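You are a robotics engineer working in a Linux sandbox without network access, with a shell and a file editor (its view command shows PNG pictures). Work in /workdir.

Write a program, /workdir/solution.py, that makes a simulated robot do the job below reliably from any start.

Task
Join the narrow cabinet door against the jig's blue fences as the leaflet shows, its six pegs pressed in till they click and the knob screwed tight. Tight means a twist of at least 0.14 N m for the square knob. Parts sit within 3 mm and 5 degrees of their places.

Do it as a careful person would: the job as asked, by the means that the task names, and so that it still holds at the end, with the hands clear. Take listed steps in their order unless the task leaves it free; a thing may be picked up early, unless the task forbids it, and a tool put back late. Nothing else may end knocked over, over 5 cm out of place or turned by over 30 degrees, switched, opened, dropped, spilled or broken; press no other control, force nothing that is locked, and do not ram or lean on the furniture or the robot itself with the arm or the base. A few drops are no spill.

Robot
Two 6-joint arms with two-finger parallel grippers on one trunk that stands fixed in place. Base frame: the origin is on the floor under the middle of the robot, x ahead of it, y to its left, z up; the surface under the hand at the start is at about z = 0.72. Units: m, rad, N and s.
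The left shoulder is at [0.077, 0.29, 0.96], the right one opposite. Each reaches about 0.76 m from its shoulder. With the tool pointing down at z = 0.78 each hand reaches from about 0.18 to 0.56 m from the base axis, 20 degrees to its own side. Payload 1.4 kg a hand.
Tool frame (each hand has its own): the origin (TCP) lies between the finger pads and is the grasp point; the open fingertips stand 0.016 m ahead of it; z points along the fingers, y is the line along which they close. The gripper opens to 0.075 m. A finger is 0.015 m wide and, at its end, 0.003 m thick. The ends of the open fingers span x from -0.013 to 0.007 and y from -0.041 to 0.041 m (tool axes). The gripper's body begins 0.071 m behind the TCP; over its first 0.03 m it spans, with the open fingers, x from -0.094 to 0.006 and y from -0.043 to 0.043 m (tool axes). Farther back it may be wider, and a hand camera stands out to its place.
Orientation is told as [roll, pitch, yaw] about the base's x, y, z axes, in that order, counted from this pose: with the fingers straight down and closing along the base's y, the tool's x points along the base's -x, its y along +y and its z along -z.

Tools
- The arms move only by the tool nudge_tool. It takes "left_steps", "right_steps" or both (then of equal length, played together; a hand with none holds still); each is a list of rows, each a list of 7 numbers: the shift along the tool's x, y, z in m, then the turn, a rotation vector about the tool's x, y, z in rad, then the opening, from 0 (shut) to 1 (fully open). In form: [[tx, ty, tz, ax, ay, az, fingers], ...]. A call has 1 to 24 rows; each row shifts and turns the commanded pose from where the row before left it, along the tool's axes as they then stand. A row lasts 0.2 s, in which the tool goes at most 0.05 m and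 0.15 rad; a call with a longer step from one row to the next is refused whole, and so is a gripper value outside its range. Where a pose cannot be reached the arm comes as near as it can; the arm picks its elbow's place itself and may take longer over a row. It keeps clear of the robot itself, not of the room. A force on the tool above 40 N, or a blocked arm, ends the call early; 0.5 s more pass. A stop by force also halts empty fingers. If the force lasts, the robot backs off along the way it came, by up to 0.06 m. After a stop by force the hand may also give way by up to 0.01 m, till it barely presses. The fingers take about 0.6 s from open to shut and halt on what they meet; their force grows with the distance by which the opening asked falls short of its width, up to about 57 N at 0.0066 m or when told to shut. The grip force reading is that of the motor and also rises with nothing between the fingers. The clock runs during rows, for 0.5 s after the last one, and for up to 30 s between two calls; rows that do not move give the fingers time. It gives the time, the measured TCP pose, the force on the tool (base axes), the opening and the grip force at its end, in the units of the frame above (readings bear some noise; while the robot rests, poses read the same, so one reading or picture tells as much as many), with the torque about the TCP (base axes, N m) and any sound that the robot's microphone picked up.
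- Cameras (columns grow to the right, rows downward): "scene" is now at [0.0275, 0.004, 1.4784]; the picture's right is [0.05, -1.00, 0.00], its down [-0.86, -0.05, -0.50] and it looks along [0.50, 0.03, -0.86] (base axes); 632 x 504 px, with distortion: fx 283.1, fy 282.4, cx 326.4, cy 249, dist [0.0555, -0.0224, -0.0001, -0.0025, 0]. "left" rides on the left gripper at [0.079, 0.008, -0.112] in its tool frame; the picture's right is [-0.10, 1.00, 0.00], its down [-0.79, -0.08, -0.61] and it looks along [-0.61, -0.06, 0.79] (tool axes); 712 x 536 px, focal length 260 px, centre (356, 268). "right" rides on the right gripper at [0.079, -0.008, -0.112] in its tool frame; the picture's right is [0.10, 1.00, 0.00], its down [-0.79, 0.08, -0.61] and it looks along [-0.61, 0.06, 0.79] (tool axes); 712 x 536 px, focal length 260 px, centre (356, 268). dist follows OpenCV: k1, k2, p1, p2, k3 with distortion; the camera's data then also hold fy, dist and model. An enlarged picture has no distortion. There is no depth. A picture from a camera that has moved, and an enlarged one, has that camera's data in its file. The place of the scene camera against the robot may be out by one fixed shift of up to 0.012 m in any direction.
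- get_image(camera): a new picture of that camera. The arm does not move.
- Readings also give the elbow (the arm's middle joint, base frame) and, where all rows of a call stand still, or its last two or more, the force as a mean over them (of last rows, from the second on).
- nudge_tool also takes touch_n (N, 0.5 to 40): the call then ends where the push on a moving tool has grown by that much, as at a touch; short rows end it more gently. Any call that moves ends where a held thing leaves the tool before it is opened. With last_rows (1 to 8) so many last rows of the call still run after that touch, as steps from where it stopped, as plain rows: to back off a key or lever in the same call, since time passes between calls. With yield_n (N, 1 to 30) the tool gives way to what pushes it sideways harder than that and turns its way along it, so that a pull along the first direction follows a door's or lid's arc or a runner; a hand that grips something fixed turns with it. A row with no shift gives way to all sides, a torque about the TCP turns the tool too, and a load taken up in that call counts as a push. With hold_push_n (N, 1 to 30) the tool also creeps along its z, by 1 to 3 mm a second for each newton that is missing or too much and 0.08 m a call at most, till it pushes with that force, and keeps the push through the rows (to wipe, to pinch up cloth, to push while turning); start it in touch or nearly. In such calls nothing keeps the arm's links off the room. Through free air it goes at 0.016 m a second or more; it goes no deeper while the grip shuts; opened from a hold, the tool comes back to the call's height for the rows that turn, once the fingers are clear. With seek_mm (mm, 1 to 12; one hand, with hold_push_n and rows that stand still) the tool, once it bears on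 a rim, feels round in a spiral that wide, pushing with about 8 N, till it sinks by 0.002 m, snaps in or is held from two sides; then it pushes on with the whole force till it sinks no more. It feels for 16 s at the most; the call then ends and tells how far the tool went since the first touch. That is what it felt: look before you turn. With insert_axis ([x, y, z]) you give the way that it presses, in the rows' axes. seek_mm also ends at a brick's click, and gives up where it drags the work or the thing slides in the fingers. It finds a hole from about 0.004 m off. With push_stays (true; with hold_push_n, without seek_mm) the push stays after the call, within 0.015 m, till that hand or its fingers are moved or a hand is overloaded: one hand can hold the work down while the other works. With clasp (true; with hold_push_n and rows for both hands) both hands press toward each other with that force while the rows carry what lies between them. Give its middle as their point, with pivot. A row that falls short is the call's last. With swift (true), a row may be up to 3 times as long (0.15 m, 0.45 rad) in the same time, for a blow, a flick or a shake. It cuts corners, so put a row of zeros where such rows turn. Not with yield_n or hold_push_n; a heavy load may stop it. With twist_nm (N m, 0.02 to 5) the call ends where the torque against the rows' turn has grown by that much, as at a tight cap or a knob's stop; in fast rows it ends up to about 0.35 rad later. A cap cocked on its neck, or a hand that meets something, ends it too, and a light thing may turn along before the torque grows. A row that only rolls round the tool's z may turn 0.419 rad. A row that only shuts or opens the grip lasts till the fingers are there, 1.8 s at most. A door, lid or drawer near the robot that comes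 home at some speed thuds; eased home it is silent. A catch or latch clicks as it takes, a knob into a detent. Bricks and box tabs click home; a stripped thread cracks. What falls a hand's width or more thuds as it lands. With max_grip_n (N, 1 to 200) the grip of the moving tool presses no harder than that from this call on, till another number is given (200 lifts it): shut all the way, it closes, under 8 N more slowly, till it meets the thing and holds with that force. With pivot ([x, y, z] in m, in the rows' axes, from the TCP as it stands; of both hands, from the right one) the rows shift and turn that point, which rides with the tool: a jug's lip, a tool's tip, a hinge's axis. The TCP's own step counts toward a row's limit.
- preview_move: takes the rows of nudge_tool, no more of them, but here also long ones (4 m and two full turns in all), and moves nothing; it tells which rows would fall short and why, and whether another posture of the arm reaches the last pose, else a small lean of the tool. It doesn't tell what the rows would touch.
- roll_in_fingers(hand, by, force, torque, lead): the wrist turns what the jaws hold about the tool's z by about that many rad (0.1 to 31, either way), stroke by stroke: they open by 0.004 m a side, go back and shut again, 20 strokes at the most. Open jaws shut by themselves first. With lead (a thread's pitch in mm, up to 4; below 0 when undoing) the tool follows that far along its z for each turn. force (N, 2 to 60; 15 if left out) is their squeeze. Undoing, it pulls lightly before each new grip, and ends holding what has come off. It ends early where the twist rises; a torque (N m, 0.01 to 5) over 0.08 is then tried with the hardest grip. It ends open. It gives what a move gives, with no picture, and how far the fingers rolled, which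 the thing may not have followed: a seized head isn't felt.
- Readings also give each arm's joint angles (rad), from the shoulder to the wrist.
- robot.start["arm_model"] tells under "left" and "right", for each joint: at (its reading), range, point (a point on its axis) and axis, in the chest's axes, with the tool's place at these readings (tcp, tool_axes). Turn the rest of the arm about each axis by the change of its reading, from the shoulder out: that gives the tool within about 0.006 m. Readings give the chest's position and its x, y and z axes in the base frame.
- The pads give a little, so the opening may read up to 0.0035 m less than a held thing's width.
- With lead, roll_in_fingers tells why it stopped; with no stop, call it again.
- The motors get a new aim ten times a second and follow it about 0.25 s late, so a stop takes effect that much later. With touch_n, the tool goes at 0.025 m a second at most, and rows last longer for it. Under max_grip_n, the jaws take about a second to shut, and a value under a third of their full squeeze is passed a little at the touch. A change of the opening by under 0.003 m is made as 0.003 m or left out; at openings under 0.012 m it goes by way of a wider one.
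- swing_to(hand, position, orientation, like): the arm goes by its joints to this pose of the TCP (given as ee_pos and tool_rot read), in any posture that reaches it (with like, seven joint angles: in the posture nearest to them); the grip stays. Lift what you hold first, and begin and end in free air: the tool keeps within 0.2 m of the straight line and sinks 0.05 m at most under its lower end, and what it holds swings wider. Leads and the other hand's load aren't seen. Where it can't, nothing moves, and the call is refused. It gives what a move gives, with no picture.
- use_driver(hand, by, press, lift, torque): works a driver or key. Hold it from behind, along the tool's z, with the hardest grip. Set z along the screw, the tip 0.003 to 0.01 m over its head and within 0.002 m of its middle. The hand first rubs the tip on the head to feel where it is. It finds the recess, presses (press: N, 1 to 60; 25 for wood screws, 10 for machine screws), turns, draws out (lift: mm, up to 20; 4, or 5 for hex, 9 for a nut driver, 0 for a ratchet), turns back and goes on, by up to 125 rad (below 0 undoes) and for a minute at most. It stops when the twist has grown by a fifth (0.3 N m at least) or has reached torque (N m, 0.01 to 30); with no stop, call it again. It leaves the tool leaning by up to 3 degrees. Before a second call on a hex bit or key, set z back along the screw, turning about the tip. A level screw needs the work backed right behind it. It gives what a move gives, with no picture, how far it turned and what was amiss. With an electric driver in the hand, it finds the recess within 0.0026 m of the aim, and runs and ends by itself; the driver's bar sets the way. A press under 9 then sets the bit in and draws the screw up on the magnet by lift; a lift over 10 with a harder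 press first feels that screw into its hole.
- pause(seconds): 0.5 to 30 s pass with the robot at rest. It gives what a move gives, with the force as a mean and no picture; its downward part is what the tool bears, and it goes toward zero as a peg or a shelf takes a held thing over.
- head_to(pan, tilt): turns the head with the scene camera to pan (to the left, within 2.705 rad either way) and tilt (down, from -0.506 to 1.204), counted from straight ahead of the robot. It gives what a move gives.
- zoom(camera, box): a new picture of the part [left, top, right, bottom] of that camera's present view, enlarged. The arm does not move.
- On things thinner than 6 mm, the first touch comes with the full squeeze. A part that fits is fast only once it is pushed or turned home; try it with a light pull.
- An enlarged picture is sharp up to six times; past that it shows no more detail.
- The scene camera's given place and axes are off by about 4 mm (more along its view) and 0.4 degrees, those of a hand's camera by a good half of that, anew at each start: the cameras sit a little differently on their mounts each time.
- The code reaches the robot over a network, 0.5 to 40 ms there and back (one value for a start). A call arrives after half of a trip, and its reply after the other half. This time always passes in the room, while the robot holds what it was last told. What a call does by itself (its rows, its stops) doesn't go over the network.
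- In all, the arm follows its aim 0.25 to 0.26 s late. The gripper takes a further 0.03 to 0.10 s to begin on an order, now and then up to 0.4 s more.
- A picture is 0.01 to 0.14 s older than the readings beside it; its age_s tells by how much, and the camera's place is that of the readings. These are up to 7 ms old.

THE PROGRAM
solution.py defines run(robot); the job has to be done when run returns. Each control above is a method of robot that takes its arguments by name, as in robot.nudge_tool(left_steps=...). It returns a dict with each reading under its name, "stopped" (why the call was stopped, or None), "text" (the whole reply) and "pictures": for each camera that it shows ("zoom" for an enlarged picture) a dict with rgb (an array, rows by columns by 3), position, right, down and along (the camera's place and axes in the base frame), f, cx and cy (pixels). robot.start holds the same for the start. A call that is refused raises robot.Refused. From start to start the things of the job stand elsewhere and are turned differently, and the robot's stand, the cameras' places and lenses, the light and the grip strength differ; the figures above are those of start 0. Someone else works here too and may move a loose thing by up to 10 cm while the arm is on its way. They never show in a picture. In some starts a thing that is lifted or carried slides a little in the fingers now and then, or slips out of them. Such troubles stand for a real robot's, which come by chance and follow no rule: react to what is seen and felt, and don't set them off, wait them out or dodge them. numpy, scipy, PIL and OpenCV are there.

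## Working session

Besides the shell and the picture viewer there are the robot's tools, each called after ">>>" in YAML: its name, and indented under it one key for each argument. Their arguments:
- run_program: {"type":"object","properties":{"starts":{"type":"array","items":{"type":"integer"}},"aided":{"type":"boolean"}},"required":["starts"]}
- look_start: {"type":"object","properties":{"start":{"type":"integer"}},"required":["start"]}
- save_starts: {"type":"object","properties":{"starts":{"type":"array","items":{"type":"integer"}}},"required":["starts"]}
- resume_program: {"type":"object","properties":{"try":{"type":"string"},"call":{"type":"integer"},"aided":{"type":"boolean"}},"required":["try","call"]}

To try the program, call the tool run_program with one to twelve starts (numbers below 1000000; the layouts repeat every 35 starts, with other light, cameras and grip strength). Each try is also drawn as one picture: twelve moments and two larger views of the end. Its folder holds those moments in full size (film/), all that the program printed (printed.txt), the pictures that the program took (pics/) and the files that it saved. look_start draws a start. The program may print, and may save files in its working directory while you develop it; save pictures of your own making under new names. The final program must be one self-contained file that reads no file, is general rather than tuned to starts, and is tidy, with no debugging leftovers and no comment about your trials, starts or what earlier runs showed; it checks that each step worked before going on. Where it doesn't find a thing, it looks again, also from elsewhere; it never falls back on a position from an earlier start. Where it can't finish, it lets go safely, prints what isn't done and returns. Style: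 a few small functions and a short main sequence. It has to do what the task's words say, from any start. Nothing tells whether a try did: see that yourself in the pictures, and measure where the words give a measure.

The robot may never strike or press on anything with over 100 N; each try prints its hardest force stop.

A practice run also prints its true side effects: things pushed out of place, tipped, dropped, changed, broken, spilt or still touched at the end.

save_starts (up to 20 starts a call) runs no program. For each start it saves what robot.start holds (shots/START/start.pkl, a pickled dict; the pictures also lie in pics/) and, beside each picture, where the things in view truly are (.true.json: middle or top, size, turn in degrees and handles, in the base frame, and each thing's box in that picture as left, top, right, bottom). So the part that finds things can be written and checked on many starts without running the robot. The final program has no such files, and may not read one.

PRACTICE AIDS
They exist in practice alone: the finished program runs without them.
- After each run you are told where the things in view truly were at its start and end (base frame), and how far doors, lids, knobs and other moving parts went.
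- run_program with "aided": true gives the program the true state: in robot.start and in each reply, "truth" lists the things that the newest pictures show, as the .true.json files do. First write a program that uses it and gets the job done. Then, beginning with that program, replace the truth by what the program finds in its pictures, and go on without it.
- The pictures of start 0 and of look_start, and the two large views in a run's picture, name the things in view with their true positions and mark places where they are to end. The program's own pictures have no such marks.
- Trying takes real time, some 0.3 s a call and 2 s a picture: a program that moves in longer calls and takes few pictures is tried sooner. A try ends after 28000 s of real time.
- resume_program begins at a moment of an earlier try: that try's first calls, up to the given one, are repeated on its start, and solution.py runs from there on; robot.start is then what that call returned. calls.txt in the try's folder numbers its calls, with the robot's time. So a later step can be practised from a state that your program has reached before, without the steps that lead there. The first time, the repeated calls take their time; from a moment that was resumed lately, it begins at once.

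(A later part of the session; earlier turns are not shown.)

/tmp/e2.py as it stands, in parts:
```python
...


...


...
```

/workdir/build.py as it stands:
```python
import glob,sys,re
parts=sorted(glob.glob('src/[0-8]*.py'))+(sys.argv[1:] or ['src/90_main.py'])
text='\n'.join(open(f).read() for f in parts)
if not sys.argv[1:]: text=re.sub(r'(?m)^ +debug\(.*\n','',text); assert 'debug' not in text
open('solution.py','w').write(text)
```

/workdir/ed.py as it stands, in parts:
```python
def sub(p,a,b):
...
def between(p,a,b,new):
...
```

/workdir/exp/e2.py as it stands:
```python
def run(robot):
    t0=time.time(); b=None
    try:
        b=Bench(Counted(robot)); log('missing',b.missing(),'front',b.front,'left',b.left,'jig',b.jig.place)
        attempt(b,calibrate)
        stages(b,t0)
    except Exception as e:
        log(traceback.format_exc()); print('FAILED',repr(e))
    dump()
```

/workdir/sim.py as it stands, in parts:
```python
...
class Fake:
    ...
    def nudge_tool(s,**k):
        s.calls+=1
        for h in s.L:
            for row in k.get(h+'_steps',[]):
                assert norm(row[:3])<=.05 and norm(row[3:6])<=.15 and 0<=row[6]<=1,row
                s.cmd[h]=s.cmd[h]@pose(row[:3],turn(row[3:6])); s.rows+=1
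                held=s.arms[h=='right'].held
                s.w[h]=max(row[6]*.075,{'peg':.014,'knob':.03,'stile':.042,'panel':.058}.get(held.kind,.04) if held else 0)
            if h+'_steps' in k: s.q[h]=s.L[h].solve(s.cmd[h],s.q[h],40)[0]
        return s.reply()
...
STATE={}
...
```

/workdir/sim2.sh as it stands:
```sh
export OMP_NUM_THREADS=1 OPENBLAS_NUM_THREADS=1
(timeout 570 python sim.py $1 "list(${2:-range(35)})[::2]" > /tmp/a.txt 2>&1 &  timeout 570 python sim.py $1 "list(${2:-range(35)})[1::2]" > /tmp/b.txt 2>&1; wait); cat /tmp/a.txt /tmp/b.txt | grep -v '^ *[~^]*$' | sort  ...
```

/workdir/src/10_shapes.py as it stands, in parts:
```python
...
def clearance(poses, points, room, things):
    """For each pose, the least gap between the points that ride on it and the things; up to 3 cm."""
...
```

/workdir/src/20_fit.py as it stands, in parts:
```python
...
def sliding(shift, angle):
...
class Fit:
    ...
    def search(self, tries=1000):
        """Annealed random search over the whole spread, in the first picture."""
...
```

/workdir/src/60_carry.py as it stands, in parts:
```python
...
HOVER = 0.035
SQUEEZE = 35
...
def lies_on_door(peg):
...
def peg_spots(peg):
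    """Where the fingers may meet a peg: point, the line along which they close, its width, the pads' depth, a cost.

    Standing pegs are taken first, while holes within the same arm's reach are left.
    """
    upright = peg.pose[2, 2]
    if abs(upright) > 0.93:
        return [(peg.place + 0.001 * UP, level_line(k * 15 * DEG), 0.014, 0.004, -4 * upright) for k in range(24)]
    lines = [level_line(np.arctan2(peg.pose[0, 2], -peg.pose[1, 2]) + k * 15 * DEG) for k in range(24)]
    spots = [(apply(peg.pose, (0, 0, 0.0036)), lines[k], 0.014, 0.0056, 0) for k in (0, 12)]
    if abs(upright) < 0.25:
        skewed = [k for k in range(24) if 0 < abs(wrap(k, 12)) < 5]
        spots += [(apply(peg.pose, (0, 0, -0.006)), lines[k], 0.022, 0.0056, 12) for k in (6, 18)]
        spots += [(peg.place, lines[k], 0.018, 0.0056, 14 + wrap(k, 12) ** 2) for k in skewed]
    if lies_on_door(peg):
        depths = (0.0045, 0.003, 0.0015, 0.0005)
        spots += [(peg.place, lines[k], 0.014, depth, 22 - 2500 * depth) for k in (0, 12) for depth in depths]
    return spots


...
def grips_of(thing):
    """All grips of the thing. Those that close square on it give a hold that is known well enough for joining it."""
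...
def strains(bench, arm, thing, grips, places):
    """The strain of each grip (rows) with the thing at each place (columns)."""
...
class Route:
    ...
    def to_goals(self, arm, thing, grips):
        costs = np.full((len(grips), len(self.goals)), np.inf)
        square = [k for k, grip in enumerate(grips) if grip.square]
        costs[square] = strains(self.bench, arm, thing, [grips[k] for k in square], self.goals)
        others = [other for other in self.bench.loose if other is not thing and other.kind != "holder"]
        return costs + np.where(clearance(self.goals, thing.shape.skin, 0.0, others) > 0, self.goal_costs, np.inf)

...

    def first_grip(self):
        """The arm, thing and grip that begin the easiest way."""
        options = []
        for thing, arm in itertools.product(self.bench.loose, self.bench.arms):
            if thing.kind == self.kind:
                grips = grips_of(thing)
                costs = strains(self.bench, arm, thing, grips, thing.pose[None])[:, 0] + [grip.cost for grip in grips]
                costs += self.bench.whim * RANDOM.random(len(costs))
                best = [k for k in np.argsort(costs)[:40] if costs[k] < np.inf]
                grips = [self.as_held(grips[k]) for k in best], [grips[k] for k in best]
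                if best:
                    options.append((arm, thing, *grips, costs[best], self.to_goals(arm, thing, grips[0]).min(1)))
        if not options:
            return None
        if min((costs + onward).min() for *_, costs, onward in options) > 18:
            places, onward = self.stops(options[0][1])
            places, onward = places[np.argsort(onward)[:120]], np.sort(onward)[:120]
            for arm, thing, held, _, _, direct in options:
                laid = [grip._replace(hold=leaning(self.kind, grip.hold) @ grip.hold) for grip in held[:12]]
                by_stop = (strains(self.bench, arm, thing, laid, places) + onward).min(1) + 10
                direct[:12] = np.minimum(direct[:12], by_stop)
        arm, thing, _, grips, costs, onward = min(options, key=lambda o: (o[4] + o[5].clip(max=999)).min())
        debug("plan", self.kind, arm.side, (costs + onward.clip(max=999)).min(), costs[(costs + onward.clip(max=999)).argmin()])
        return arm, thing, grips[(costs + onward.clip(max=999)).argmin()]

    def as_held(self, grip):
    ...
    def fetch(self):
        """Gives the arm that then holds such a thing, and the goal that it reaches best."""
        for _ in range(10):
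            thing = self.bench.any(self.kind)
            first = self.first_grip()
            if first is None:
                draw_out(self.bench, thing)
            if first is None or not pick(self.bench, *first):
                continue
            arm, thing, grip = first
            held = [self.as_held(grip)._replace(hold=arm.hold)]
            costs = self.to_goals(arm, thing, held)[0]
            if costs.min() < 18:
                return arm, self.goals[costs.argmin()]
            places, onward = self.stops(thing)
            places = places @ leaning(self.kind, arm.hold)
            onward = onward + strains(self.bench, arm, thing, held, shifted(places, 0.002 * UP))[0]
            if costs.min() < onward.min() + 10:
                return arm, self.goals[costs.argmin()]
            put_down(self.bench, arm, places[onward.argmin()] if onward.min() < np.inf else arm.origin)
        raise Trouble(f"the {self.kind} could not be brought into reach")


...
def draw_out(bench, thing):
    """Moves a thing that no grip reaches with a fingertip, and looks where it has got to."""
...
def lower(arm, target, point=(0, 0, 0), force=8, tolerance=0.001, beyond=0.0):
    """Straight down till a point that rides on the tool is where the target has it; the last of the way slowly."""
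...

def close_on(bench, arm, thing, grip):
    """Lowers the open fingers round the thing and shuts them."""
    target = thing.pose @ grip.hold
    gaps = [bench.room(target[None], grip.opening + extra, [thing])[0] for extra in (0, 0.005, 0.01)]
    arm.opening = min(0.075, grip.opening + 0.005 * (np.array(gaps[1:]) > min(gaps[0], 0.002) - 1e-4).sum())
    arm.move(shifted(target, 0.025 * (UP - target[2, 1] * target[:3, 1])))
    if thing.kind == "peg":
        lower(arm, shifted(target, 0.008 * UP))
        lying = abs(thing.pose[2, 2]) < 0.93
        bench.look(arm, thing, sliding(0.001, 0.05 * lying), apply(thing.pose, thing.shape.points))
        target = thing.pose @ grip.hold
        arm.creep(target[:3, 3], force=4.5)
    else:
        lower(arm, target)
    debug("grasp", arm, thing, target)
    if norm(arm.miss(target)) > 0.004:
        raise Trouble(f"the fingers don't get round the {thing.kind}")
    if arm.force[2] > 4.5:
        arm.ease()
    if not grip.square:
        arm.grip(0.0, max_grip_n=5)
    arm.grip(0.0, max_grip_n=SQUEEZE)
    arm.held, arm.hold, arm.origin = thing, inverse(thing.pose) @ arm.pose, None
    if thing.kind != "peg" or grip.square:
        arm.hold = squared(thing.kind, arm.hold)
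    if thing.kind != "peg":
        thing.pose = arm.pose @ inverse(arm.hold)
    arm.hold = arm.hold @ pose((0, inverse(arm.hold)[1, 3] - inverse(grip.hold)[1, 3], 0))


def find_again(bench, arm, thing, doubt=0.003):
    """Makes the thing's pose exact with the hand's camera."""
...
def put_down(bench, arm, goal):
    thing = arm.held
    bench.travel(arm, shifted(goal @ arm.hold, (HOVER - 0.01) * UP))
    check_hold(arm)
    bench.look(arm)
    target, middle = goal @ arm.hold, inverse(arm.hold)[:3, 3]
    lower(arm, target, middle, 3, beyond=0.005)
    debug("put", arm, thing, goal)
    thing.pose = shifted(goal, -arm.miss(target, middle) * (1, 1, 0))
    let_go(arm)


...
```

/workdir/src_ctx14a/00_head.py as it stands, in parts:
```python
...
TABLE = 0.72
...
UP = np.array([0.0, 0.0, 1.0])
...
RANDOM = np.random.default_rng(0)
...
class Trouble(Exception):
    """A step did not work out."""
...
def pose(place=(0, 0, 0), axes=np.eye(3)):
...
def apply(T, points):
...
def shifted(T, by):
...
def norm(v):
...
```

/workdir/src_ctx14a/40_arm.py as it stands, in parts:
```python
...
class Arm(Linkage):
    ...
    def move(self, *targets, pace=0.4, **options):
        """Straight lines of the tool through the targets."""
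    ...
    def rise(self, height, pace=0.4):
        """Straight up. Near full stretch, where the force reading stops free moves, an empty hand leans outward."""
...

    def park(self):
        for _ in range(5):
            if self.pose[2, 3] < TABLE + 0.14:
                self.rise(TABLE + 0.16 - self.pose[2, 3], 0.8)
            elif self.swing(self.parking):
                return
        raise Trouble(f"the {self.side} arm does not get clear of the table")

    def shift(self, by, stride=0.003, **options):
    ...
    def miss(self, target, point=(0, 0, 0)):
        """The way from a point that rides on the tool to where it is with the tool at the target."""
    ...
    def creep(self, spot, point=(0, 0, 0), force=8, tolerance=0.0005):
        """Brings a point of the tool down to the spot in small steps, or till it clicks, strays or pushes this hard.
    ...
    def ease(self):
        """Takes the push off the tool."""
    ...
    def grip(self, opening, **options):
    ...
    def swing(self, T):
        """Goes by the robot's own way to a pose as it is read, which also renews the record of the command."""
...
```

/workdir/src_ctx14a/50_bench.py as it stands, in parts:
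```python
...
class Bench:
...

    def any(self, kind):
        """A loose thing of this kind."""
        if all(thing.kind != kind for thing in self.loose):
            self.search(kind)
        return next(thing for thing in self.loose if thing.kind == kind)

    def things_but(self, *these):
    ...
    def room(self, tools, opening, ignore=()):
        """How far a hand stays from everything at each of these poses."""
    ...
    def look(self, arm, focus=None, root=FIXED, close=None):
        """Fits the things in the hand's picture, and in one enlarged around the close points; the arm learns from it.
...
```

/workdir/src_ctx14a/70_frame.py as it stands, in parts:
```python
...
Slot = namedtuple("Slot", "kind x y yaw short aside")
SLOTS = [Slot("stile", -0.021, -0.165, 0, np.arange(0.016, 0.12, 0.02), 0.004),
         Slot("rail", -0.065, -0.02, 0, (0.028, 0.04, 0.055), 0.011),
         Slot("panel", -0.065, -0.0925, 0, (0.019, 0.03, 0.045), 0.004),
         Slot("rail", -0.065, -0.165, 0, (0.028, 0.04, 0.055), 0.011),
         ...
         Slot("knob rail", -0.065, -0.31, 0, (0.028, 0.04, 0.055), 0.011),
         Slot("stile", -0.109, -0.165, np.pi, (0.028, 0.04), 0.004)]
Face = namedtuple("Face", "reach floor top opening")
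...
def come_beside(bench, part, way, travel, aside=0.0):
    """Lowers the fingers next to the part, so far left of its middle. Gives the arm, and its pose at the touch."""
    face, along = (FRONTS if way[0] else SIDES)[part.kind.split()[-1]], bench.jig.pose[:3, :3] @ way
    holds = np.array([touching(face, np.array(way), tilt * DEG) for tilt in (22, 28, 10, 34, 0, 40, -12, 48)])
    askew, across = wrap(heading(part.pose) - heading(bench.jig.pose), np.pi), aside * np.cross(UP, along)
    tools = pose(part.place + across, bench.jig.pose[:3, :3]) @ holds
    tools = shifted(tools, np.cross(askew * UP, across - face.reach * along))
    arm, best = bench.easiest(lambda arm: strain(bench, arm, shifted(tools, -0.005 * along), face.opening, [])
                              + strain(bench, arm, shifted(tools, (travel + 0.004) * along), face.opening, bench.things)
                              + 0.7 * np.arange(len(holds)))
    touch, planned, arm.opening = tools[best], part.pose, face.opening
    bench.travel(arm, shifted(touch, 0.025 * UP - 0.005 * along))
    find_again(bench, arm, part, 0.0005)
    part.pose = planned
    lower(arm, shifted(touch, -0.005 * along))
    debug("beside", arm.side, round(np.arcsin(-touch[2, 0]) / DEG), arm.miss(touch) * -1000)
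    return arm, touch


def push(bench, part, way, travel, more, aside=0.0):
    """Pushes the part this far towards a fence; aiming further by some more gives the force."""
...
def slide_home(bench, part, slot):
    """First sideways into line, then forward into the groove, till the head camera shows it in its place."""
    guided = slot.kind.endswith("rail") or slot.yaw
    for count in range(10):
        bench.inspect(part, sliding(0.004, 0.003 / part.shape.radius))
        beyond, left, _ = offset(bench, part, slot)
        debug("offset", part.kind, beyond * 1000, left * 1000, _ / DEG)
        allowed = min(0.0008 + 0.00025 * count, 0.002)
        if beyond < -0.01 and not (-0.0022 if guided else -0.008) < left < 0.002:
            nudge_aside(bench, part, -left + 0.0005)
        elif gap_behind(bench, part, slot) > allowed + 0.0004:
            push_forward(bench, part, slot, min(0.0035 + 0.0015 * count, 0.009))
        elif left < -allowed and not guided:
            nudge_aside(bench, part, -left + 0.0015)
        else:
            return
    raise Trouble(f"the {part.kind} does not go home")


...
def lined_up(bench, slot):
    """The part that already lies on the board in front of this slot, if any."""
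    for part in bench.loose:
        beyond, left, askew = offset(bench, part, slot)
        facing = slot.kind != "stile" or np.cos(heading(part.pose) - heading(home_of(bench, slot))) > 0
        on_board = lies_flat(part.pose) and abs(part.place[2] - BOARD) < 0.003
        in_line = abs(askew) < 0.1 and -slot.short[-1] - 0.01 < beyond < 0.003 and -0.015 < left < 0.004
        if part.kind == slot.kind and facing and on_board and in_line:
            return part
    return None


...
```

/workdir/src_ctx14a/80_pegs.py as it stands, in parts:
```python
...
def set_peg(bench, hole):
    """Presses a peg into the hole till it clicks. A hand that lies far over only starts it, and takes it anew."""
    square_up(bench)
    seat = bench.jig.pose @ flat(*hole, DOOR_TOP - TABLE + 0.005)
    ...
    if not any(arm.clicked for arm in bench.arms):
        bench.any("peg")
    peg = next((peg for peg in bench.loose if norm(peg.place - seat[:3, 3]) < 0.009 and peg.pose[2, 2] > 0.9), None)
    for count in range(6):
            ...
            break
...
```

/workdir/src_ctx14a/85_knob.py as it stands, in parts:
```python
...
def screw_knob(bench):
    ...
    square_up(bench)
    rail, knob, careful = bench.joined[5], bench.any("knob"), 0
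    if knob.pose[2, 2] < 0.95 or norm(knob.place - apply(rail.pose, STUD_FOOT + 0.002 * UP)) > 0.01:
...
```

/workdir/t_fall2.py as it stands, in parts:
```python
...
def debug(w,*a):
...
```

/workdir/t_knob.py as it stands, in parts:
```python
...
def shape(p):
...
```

```bash
cd /workdir && cat > /tmp/e.py <<'EOF'
exec(open('ed.py').read())
# 1 strays first
sub('50','''    def any(self, kind):
        """A loose thing of this kind."""
        if all(thing.kind != kind for thing in self.loose):
            self.search(kind)
        return next(thing for thing in self.loose if thing.kind == kind)
''','''    def choice(self, kind):
        """The loose things of this kind; if some have strayed onto the jig, where they are in the way, only those."""
        if all(thing.kind != kind for thing in self.loose):
            self.search(kind)
        things, work = [thing for thing in self.loose if thing.kind == kind], [self.jig, *self.joined]
        return [thing for thing in things if clearance(thing.pose[None], thing.shape.skin, 0.0, work) < 0.004] or things
''')
sub('60','''    def first_grip(self):
        """The arm, thing and grip that begin the easiest way."""
        options = []
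        for thing, arm in itertools.product(self.bench.loose, self.bench.arms):
            if thing.kind == self.kind:
                grips = grips_of(thing)
                costs = strains(self.bench, arm, thing, grips, thing.pose[None])[:, 0] + [grip.cost for grip in grips]
                costs += self.bench.whim * RANDOM.random(len(costs))
                best = [k for k in np.argsort(costs)[:40] if costs[k] < np.inf]
                grips = [self.as_held(grips[k]) for k in best], [grips[k] for k in best]
                if best:
                    options.append((arm, thing, *grips, costs[best], self.to_goals(arm, thing, grips[0]).min(1)))
''','''    def first_grip(self, things):
        """The arm, the one of these things and the grip that begin the easiest way."""
        options = []
        for thing, arm in itertools.product(things, self.bench.arms):
            grips = grips_of(thing)
            costs = strains(self.bench, arm, thing, grips, thing.pose[None])[:, 0] + [grip.cost for grip in grips]
            costs += self.bench.whim * RANDOM.random(len(costs))
            best = [k for k in np.argsort(costs)[:40] if costs[k] < np.inf]
            grips = [self.as_held(grips[k]) for k in best], [grips[k] for k in best]
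            if best:
                options.append((arm, thing, *grips, costs[best], self.to_goals(arm, thing, grips[0]).min(1)))
''')
sub('60','''            thing = self.bench.any(self.kind)
            first = self.first_grip()
            if first is None:
                draw_out(self.bench, thing)
''','''            things = self.bench.choice(self.kind)
            first = self.first_grip(things)
            if first is None:
                draw_out(self.bench, things[0])
''')
sub('80','bench.any("peg")','bench.choice("peg")')
sub('85','bench.any("knob"), 0','bench.choice("knob")[0], 0')
# 2 sideways
sub('70','''        in_line = abs(askew) < 0.1 and -slot.short[-1] - 0.01 < beyond < 0.003 and -0.015 < left < 0.004
''','''        slack = 0.11 if slot.kind == "stile" or beyond > -0.012 else 0.015
        in_line = abs(askew) < 0.1 and -slot.short[-1] - 0.01 < beyond < 0.003 and -slack < left < 0.004
''')
sub('70','''        if beyond < -0.01 and not (-0.0022 if guided else -0.008) < left < 0.002:
''','''        if left < -0.018:
            push(bench, part, (0, 1, 0), -left - 0.008, 0)
        elif beyond < -0.01 and not (-0.0022 if guided else -0.011) < left < 0.002:
''')
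# 3 checks
sub('60','''        return costs + np.where(clearance(self.goals, thing.shape.skin, 0.0, others) > 0, self.goal_costs, np.inf)''','''        return costs + np.where(clearance(self.goals, thing.shape.skin, 0.0, others) > 0.001, self.goal_costs, np.inf)''')
sub('60','''    debug("put", arm, thing, goal)
''','''    debug("put", arm, thing, goal)
    if arm.miss(target, middle)[2] < -0.01:
        raise Trouble(f"something is under the {thing.kind}")
''')
sub('70','''arm.miss(touch) * -1000)
    return arm, touch''','''arm.miss(touch) * -1000)
    if arm.miss(touch)[2] < -0.005:
        raise Trouble(f"the fingers don't get down beside the {part.kind}")
    return arm, touch''')
# 4 aside
sub('70','np.arange(0.016, 0.12, 0.02), 0.004)','np.arange(0.016, 0.12, 0.02), 0.007)')
sub('70','(0.019, 0.03, 0.045), 0.004)','(0.019, 0.03, 0.045), 0.007)')
sub('70','(0.028, 0.04), 0.004)','(0.028, 0.04), 0.007)')
# 5 pegs
sub('60','    if lies_on_door(peg):\n        depths','    if lies_on_door(peg) or upright < -0.25:\n        depths')
between('60','def close_on(','    arm.held, arm.hold, arm.origin = thing','''def reach_round(bench, arm, thing, grip, further):
    """Lowers the open fingers round the thing, so much further than the grip has it."""
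    target = thing.pose @ grip.hold
    gaps = [bench.room(target[None], grip.opening + extra, [thing])[0] for extra in (0, 0.005, 0.01)]
    arm.opening = min(0.075, grip.opening + 0.005 * (np.array(gaps[1:]) > min(gaps[0], 0.002) - 1e-4).sum())
    arm.move(shifted(target, 0.025 * (UP - target[2, 1] * target[:3, 1])))
    if thing.kind == "peg":
        lower(arm, shifted(target, 0.008 * UP))
        lying = abs(thing.pose[2, 2]) < 0.93
        bench.look(arm, thing, sliding(0.001, 0.05 * lying), apply(thing.pose, thing.shape.points))
        target = shifted(thing.pose @ grip.hold, further * target[:3, 2] * (1, 1, 0))
        arm.creep(target[:3, 3], force=4.5)
    else:
        lower(arm, target)
    debug("grasp", arm, thing, target)
    if norm(arm.miss(target)) > 0.004:
        raise Trouble(f"the fingers don't get round the {thing.kind}")
    if arm.force[2] > 4.5:
        arm.ease()


def close_on(bench, arm, thing, grip):
    """Shuts the fingers on the thing; softly first, since a hard grip that misses a peg shoots it away."""
    for further in (0, 0.004, 0.006):
        reach_round(bench, arm, thing, grip, further)
        if thing.kind == "peg" or not grip.square:
            arm.grip(0.0, max_grip_n=5)
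        debug("nipped", arm.width * 1000)
        if arm.width > 0.01:
            break
        arm.grip(grip.opening + 0.016)
        arm.rise(HOVER)
        find_again(bench, arm, thing)
    else:
        raise Trouble(f"the fingers don't get hold of the {thing.kind}")
    arm.grip(0.0, max_grip_n=SQUEEZE)
''')
# 6 park
between('40','    def park(self):','        raise Trouble(f"the {self.side} arm does','''    def park(self):
        for height in TABLE + np.array([0.14, 0.14, 0.14, 0.14, 0.19, 0.24]):
            if self.pose[2, 3] < height:
                self.rise(height + 0.02 - self.pose[2, 3], 0.8)
            with contextlib.suppress(self.robot.Refused):
                if self.pose[2, 3] > TABLE + 0.14 and self.swing(self.parking):
                    return
''')
EOF
python /tmp/e.py && grep -n "\.any(" src/*.py | head; cat src/10_shapes.py
```

```text
src/30_find.py:42:        mask = np.uint8(self.picture.rgb.any(2))
src/30_find.py:189:            if sunk.any() and not any(overlap(Thing(thing.kind, T), other) for other in known):
src/30_find.py:310:    inside = np.any([thing.shape.distance(apply(inverse(thing.pose), line)) < 0 for thing in [*things, TABLE_TOP]], 0)

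# ---------------------------------------------------------------- shapes

def box(x0, x1, y0, y1, z0, z1):
    return np.array(list(itertools.product((x0, x1), (y0, y1), (z0, z1))), float)


def slab(half_x, half_y, z0, z1):
    return box(-half_x, half_x, -half_y, half_y, z0, z1)


def ring(radius, z, x=0.0, y=0.0, corners=16):
    a = np.linspace(0, 2 * np.pi, corners + 1)
    return np.c_[x + radius * np.cos(a), y + radius * np.sin(a), np.full(len(a), z)]


def lathe(*profile):
    return np.vstack([ring(radius, z, corners=20)[1:] for radius, z in profile])


class Shape:
    """Convex solids and lines drawn on them, with points along every edge that a picture may show.

    Of a long shape, only the edges `across` its grain tell where it lies along its length.
    """

    def __init__(self, solids, lines=(), holes=(), step=2.0, floor=-np.inf, grain=(0, 0, 0)):
        self.planes, self.holes, edges = [], np.reshape(holes, (-1, 3)) / 1000, []
        for corners in solids:
            hull = ConvexHull(corners)
            self.planes.append(np.unique(hull.equations.round(5), axis=0) * (1, 1, 1, 0.001))
            faces = hull.equations[:, :3]
            for i, k in itertools.product(range(len(faces)), range(3)):
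                j = hull.neighbors[i, k]
                if j > i and faces[i] @ faces[j] < 0.9995:
                    edges.append((*corners[np.delete(hull.simplices[i], k)], faces[i], faces[j]))
        for line in [*lines, *(ring(3.3, z, x, y) for x, y, z in holes)]:
            edges += [(a, b, UP, -UP) for a, b in zip(line, line[1:])]
        samples = []
        for a, b, one, other in edges:
            count, tangent = max(1, round(norm(b - a) / step)), (b - a) / norm(b - a)
            samples += [((a + (b - a) * (k + 0.5) / count) / 1000, tangent, one, other) for k in range(count)]
        samples = np.array(samples)
        self.skin = samples[np.unique((samples[:, 0] * 500 / step).round(), axis=0, return_index=True)[1], 0]
        self.points, self.tangents, self.one, self.other = samples[samples[:, 0, 2] > floor].transpose(1, 0, 2)
        self.gaps = step / 1000 / (np.arange(len(self.points)) * 0.618034 % 1 + 0.001)
        self.creases = (self.one * self.other).sum(1) < 0.85
        self.across = np.abs(self.tangents @ grain) < 0.9
        self.solids = [corners / 1000 for corners in solids]
        self.radius = norm(self.points).max()
        corners = np.vstack([self.points, *self.solids])
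        self.bounds = corners.min(0), corners.max(0)

    def outline(self, eye):
        """Which points lie on a crease or on the silhouette, seen from the eye."""
        rays = eye - self.points
        one, other = (rays * self.one).sum(1) > 0, (rays * self.other).sum(1) > 0
        return (one != other) | (self.creases & one)

    def hides(self, points, eye):
        hidden = np.zeros(len(points), bool)
        for planes in self.planes:
            near = points @ planes[:, :3].T + planes[:, 3] + 2e-4
            rise = planes[:, :3] @ eye + planes[:, 3] + 2e-4 - near
            t = -near / np.where(np.abs(rise) < 1e-12, 1e-12, rise)
            hidden |= np.where(rise < 0, t, 0).max(1).clip(0) < np.where(rise >= 0, t, 1).min(1).clip(max=1)
        return hidden

    def distance(self, points):
        """A lower bound on how far the points are from the shape; below zero inside."""
        return np.min([(points @ planes[:, :3].T + planes[:, 3]).max(-1) for planes in self.planes], 0)


RAIL_SOLIDS = [slab(23, 20, 0, 19), np.vstack([slab(41.5, 14, 6.2, 12.8), slab(45.2, 10.4, 7.6, 11.4)])]
RAIL_HOLES = [ring(3.3, 12.8, x) for x in (-35, 35)]
KNOB_HEAD = np.vstack([slab(14.9, 13.7, 16.8, 23.9), slab(13.7, 14.9, 16.8, 23.9), slab(13.7, 13.7, 15.6, 25.1)])
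HOLDER_HOLES = [(x, y, 18) for x in (-25, 25) for y in (-46, 0, 46)]
LEANING = pose(axes=turn((0, 27 * DEG, 0)))
LEAFLET_LINES = [apply(LEANING, [(0, y, 10), (0, y, 271)]) for y in range(-200, 201, 100)] + [
    apply(LEANING, [(0, -200, z), (0, 200, z)]) for z in (10, 97, 184)]
SHAPES = {
    "leaflet": Shape([apply(LEANING, box(0, 1, -211, 211, 0, 297))], LEAFLET_LINES, step=8),
    "jig": Shape([box(-165, 20, -350, 24, 0, 12), box(0, 20, -350, 24, 12, 24.3), box(-165, 0, 0, 24, 12, 24.3)],
                 [ring(4, 24.3, x, y) for x, y in ((11, 13), (11, -165), (11, -335), (-144.5, 13))], step=4),
    "stile": Shape([slab(21, 165, 0, 19)], holes=[(-9, y, 19) for y in (-145, 0, 145)], step=3, floor=0,
                   grain=(0, 1, 0)),
    "rail": Shape(RAIL_SOLIDS, RAIL_HOLES, floor=0),
    "knob rail": Shape(RAIL_SOLIDS + [lathe((2.4, 19), (2.4, 29.8), (1.4, 31.2))], RAIL_HOLES, floor=0),
    "panel": Shape([slab(22.5, 52, 0, 9), np.vstack([slab(27, 52, 6.3, 12.7), slab(29, 50, 7.8, 11.3)]),
                    np.vstack([slab(19, 47.6, 12.7, 12.7), slab(11.6, 39.7, 18.7, 19)])], floor=0, grain=(0, 1, 0)),
    "knob": Shape([KNOB_HEAD, lathe((10.1, 0), (10.1, 2.1), (5.7, 5.3)), lathe((5.7, 5.3), (5.7, 15.6))], step=1.5),
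    "holder": Shape([slab(45, 66, 0, 18)], holes=HOLDER_HOLES, step=3, floor=0),
    "peg": Shape([lathe((7, -5), (7, 3.3), (6.2, 4.4), (3, 5)), lathe((1.7, -17), (3, -14.6), (3, -5))], step=1),
}


class Thing:
    """Something with a shape and a pose; `match` tells how well a picture showed it, `home` where it was joined."""

    def __init__(self, kind, T, shape=None):
        self.kind, self.pose, self.shape = kind, T, shape or SHAPES[kind]
        self.match, self.home = 0.0, None

    @property
    def place(self):
        return self.pose[:3, 3]


def clearance(poses, points, room, things):
    """For each pose, the least gap between the points that ride on it and the things; up to 3 cm."""
    gaps = np.full(len(poses), 0.03)
    for thing in things:
        relative = inverse(thing.pose) @ poses
        near = np.flatnonzero(thing.shape.distance(relative[:, :3, 3]) < norm(points).max() + 0.06)
        spots = apply(relative[near], points)
        rooms = np.broadcast_to(room, spots.shape[:2])
        low, high = thing.shape.bounds
        rows, columns = np.nonzero(np.maximum(low - spots, spots - high).max(-1) - rooms < 0.03)
        np.minimum.at(gaps, near[rows], thing.shape.distance(spots[rows, columns]) - rooms[rows, columns])
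    return gaps


def block(kind, *bounds):
    return Thing(kind, np.eye(4), Shape([box(*np.multiply(bounds, 1000))], step=500))


TABLE_TOP = block("table", -1, 2, -2, 2, 0, TABLE)
FINGER = Shape([np.vstack([box(-6, 6.5, -0.5, 3.8, 16.5, 16.5), box(-24, 7, -0.5, 7, -6, -6)]),
                np.vstack([box(-24, 7, -0.5, 7, -6, -6), box(-75, 8, -0.5, 30, -62, -62)])])
TIP_OUTLINE = np.array([(6.1, 43.3, -6), (5.5, 40.7, 14.6), (5.5, 39.6, 16), (5.5, 37.5, 14.9), (-5.2, 37.5, 14.5),
                        (-23.2, 37.5, -6)])
OPEN_TIPS = Shape([], [TIP_OUTLINE, TIP_OUTLINE * (1, -1, 1)], step=0.6)
TRUNK = Thing("trunk", np.eye(4), Shape([box(-100, 152, -500, 500, 900, 930)], step=100))
LEAFLET_STAND = Shape([np.array([(x, y, z) for x, z in ((0, 0), (135, 265), (200, 0)) for y in (-211.0, 211.0)])],
                      step=100)
PALM = Shape([box(-96, 9, -62, 62, -200, -56)])


def gripper_things(tool, width):
    """The fingers and the palm, as things that hide others."""
    mirror = np.diag([1.0, -1, 1, 1])
    return [Thing("palm", tool, PALM)] + [Thing("finger", tool @ side @ pose((0, width / 2, 0)), FINGER)
                                          for side in (np.eye(4), mirror)]
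```

```bash
cd /workdir && python - <<'EOF'
exec(open('ed.py').read())
sub('sim.py',"held=s.arms[h=='right'].held\n","held=s.arms[h=='right'].held or (STATE['b'].focus if k.get('max_grip_n') else None)\n")
EOF
python build.py exp/util.py exp/e2.py && cat dev.py | head -20 && bash sim2.sh f "[0,11,28,33]"
```

```text
import glob,pickle,sys,time,os
import numpy as np
np.set_printoptions(precision=2,suppress=True,linewidth=200)
for f in sorted(glob.glob('/workdir/src/[0-8]*.py')): exec(compile(open(f).read(),f,'exec'))
from dump import show
def overlay(fit,k=0):
    pic=fit.pictures[k]; im=pic.rgb.copy(); u=fit.project(pic,fit.visible())[0]
    for w in u: cv2.circle(im,(int(w[0]*16),int(w[1]*16)),12,(255,0,0),-1,cv2.LINE_AA,4)
    return im
KIND={'door stile':('stile',90),'door rail':('rail',90),'knob rail':('knob rail',90),'raised panel':('panel',90),'square knob':('knob',0),'peg holder':('holder',90)}
def from_truth(truth):
    out=[]
    for t in truth:
        if t['name'] in KIND:
            k,a=KIND[t['name']]; out.append(Thing(k,flat(*t['centre'][:2],round(t['foot_top_z'][0],3),(t['yaw']+a)*DEG)))
    return out
def read_pose(r,h): return pose(r[h+'_ee_pos'],Rotation.from_euler('xyz',r[h+'_tool_rot']).as_matrix()@FINGERS_DOWN)
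def draw(pic,cam,things,im=None,col=(255,0,0)):
    im=pic.rgb.copy() if im is None else im
    for t in things:
0 ok 15s | L30 l22 r28 | L10 l22 l22 | L30 l22 l22 | L30 l22 l22 | R30 l22 r22 | L30 r22 r22 | L20 r22 l22
11 ok 37s | L20 l22 r22 | L-33 l22 l10 | R20 l22 l22 | L-28 R20 l22 l10 | R10 r22 r22 | L30 r22 r10 | DRAG38 R20 r10 l-12
28 ok 17s | L30 r22 r22 | L0 l22 l22 | R30 l22 r22 | L45 r22 r22 | R10 r22 r22 | L50 r22 r22 | R20 r22 r22
33 ok 14s | L30 l28 r22 | L10 l22 l22 | L30 l22 l28 | L20 r22 l22 | R20 r22 r22 | L45 r22 r22 | L20 r22 l22
```

```bash
cd /workdir && bash sim2.sh p "[3,6,10,11,13,15,18,26]"
```

```text
3 ok 41s | R20 >20 | R50 >-40 R20 | R30 L-33 >57 L20 | R30 L50 >-40 L20 | R40 L50 >-40 L20 | DRAG0 R10 R-28 >62 L20
6 ok 39s | DRAG0 R50 >-40 R30 | R50 >-40 R20 | R20 L-33 >57 L30 | R30 L50 >-40 L20 | R30 L-28 >62 L20 | R20 L50 >-40 L20
10 ok 25s | R20 >20 | R-28 >62 R20 | L54 >-36 L20 | R30 L50 >-40 L20 | R50 L50 >-40 L20 | DRAG52 R54 L50 >-40 L20
11 ok 47s | PUSH0 R20 >20 | R20 >20 | R0 R-33 >57 L20 | R-10 L54 >-36 L20 | R-20 L50 >-40 L20 | R20 L50 >-40 L20
13 ok 26s | R40 >40 | R45 >45 R20 | L50 >-40 L40 | R20 L-28 >62 L30 | R30 L-28 >62 L30 | PUSH30 R30 L50 >-40 L20
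15 ok 28s | R40 >40 | R50 >-40 R20 | L54 >-36 L30 | R20 L-28 >62 L20 | R40 L-28 >62 L20 | DRAG30 R30 L50 >-40 L20
18 ok 26s | R-28 >62 R40 | R50 >-40 R20 | R-28 >62 L30 | R30 L-28 >62 L20 | R45 L-28 >62 L20 | DRAG60 DRAG60 DRAG52 DRAG52 R45 L-28 >62 L20
26 ok 30s | DRAG0 R30 >30 | R50 >-40 R20 | R20 L-33 >57 L40 | R50 >-40 L30 | R20 L-28 >62 L30 | R40 L50 >-40 L20
```

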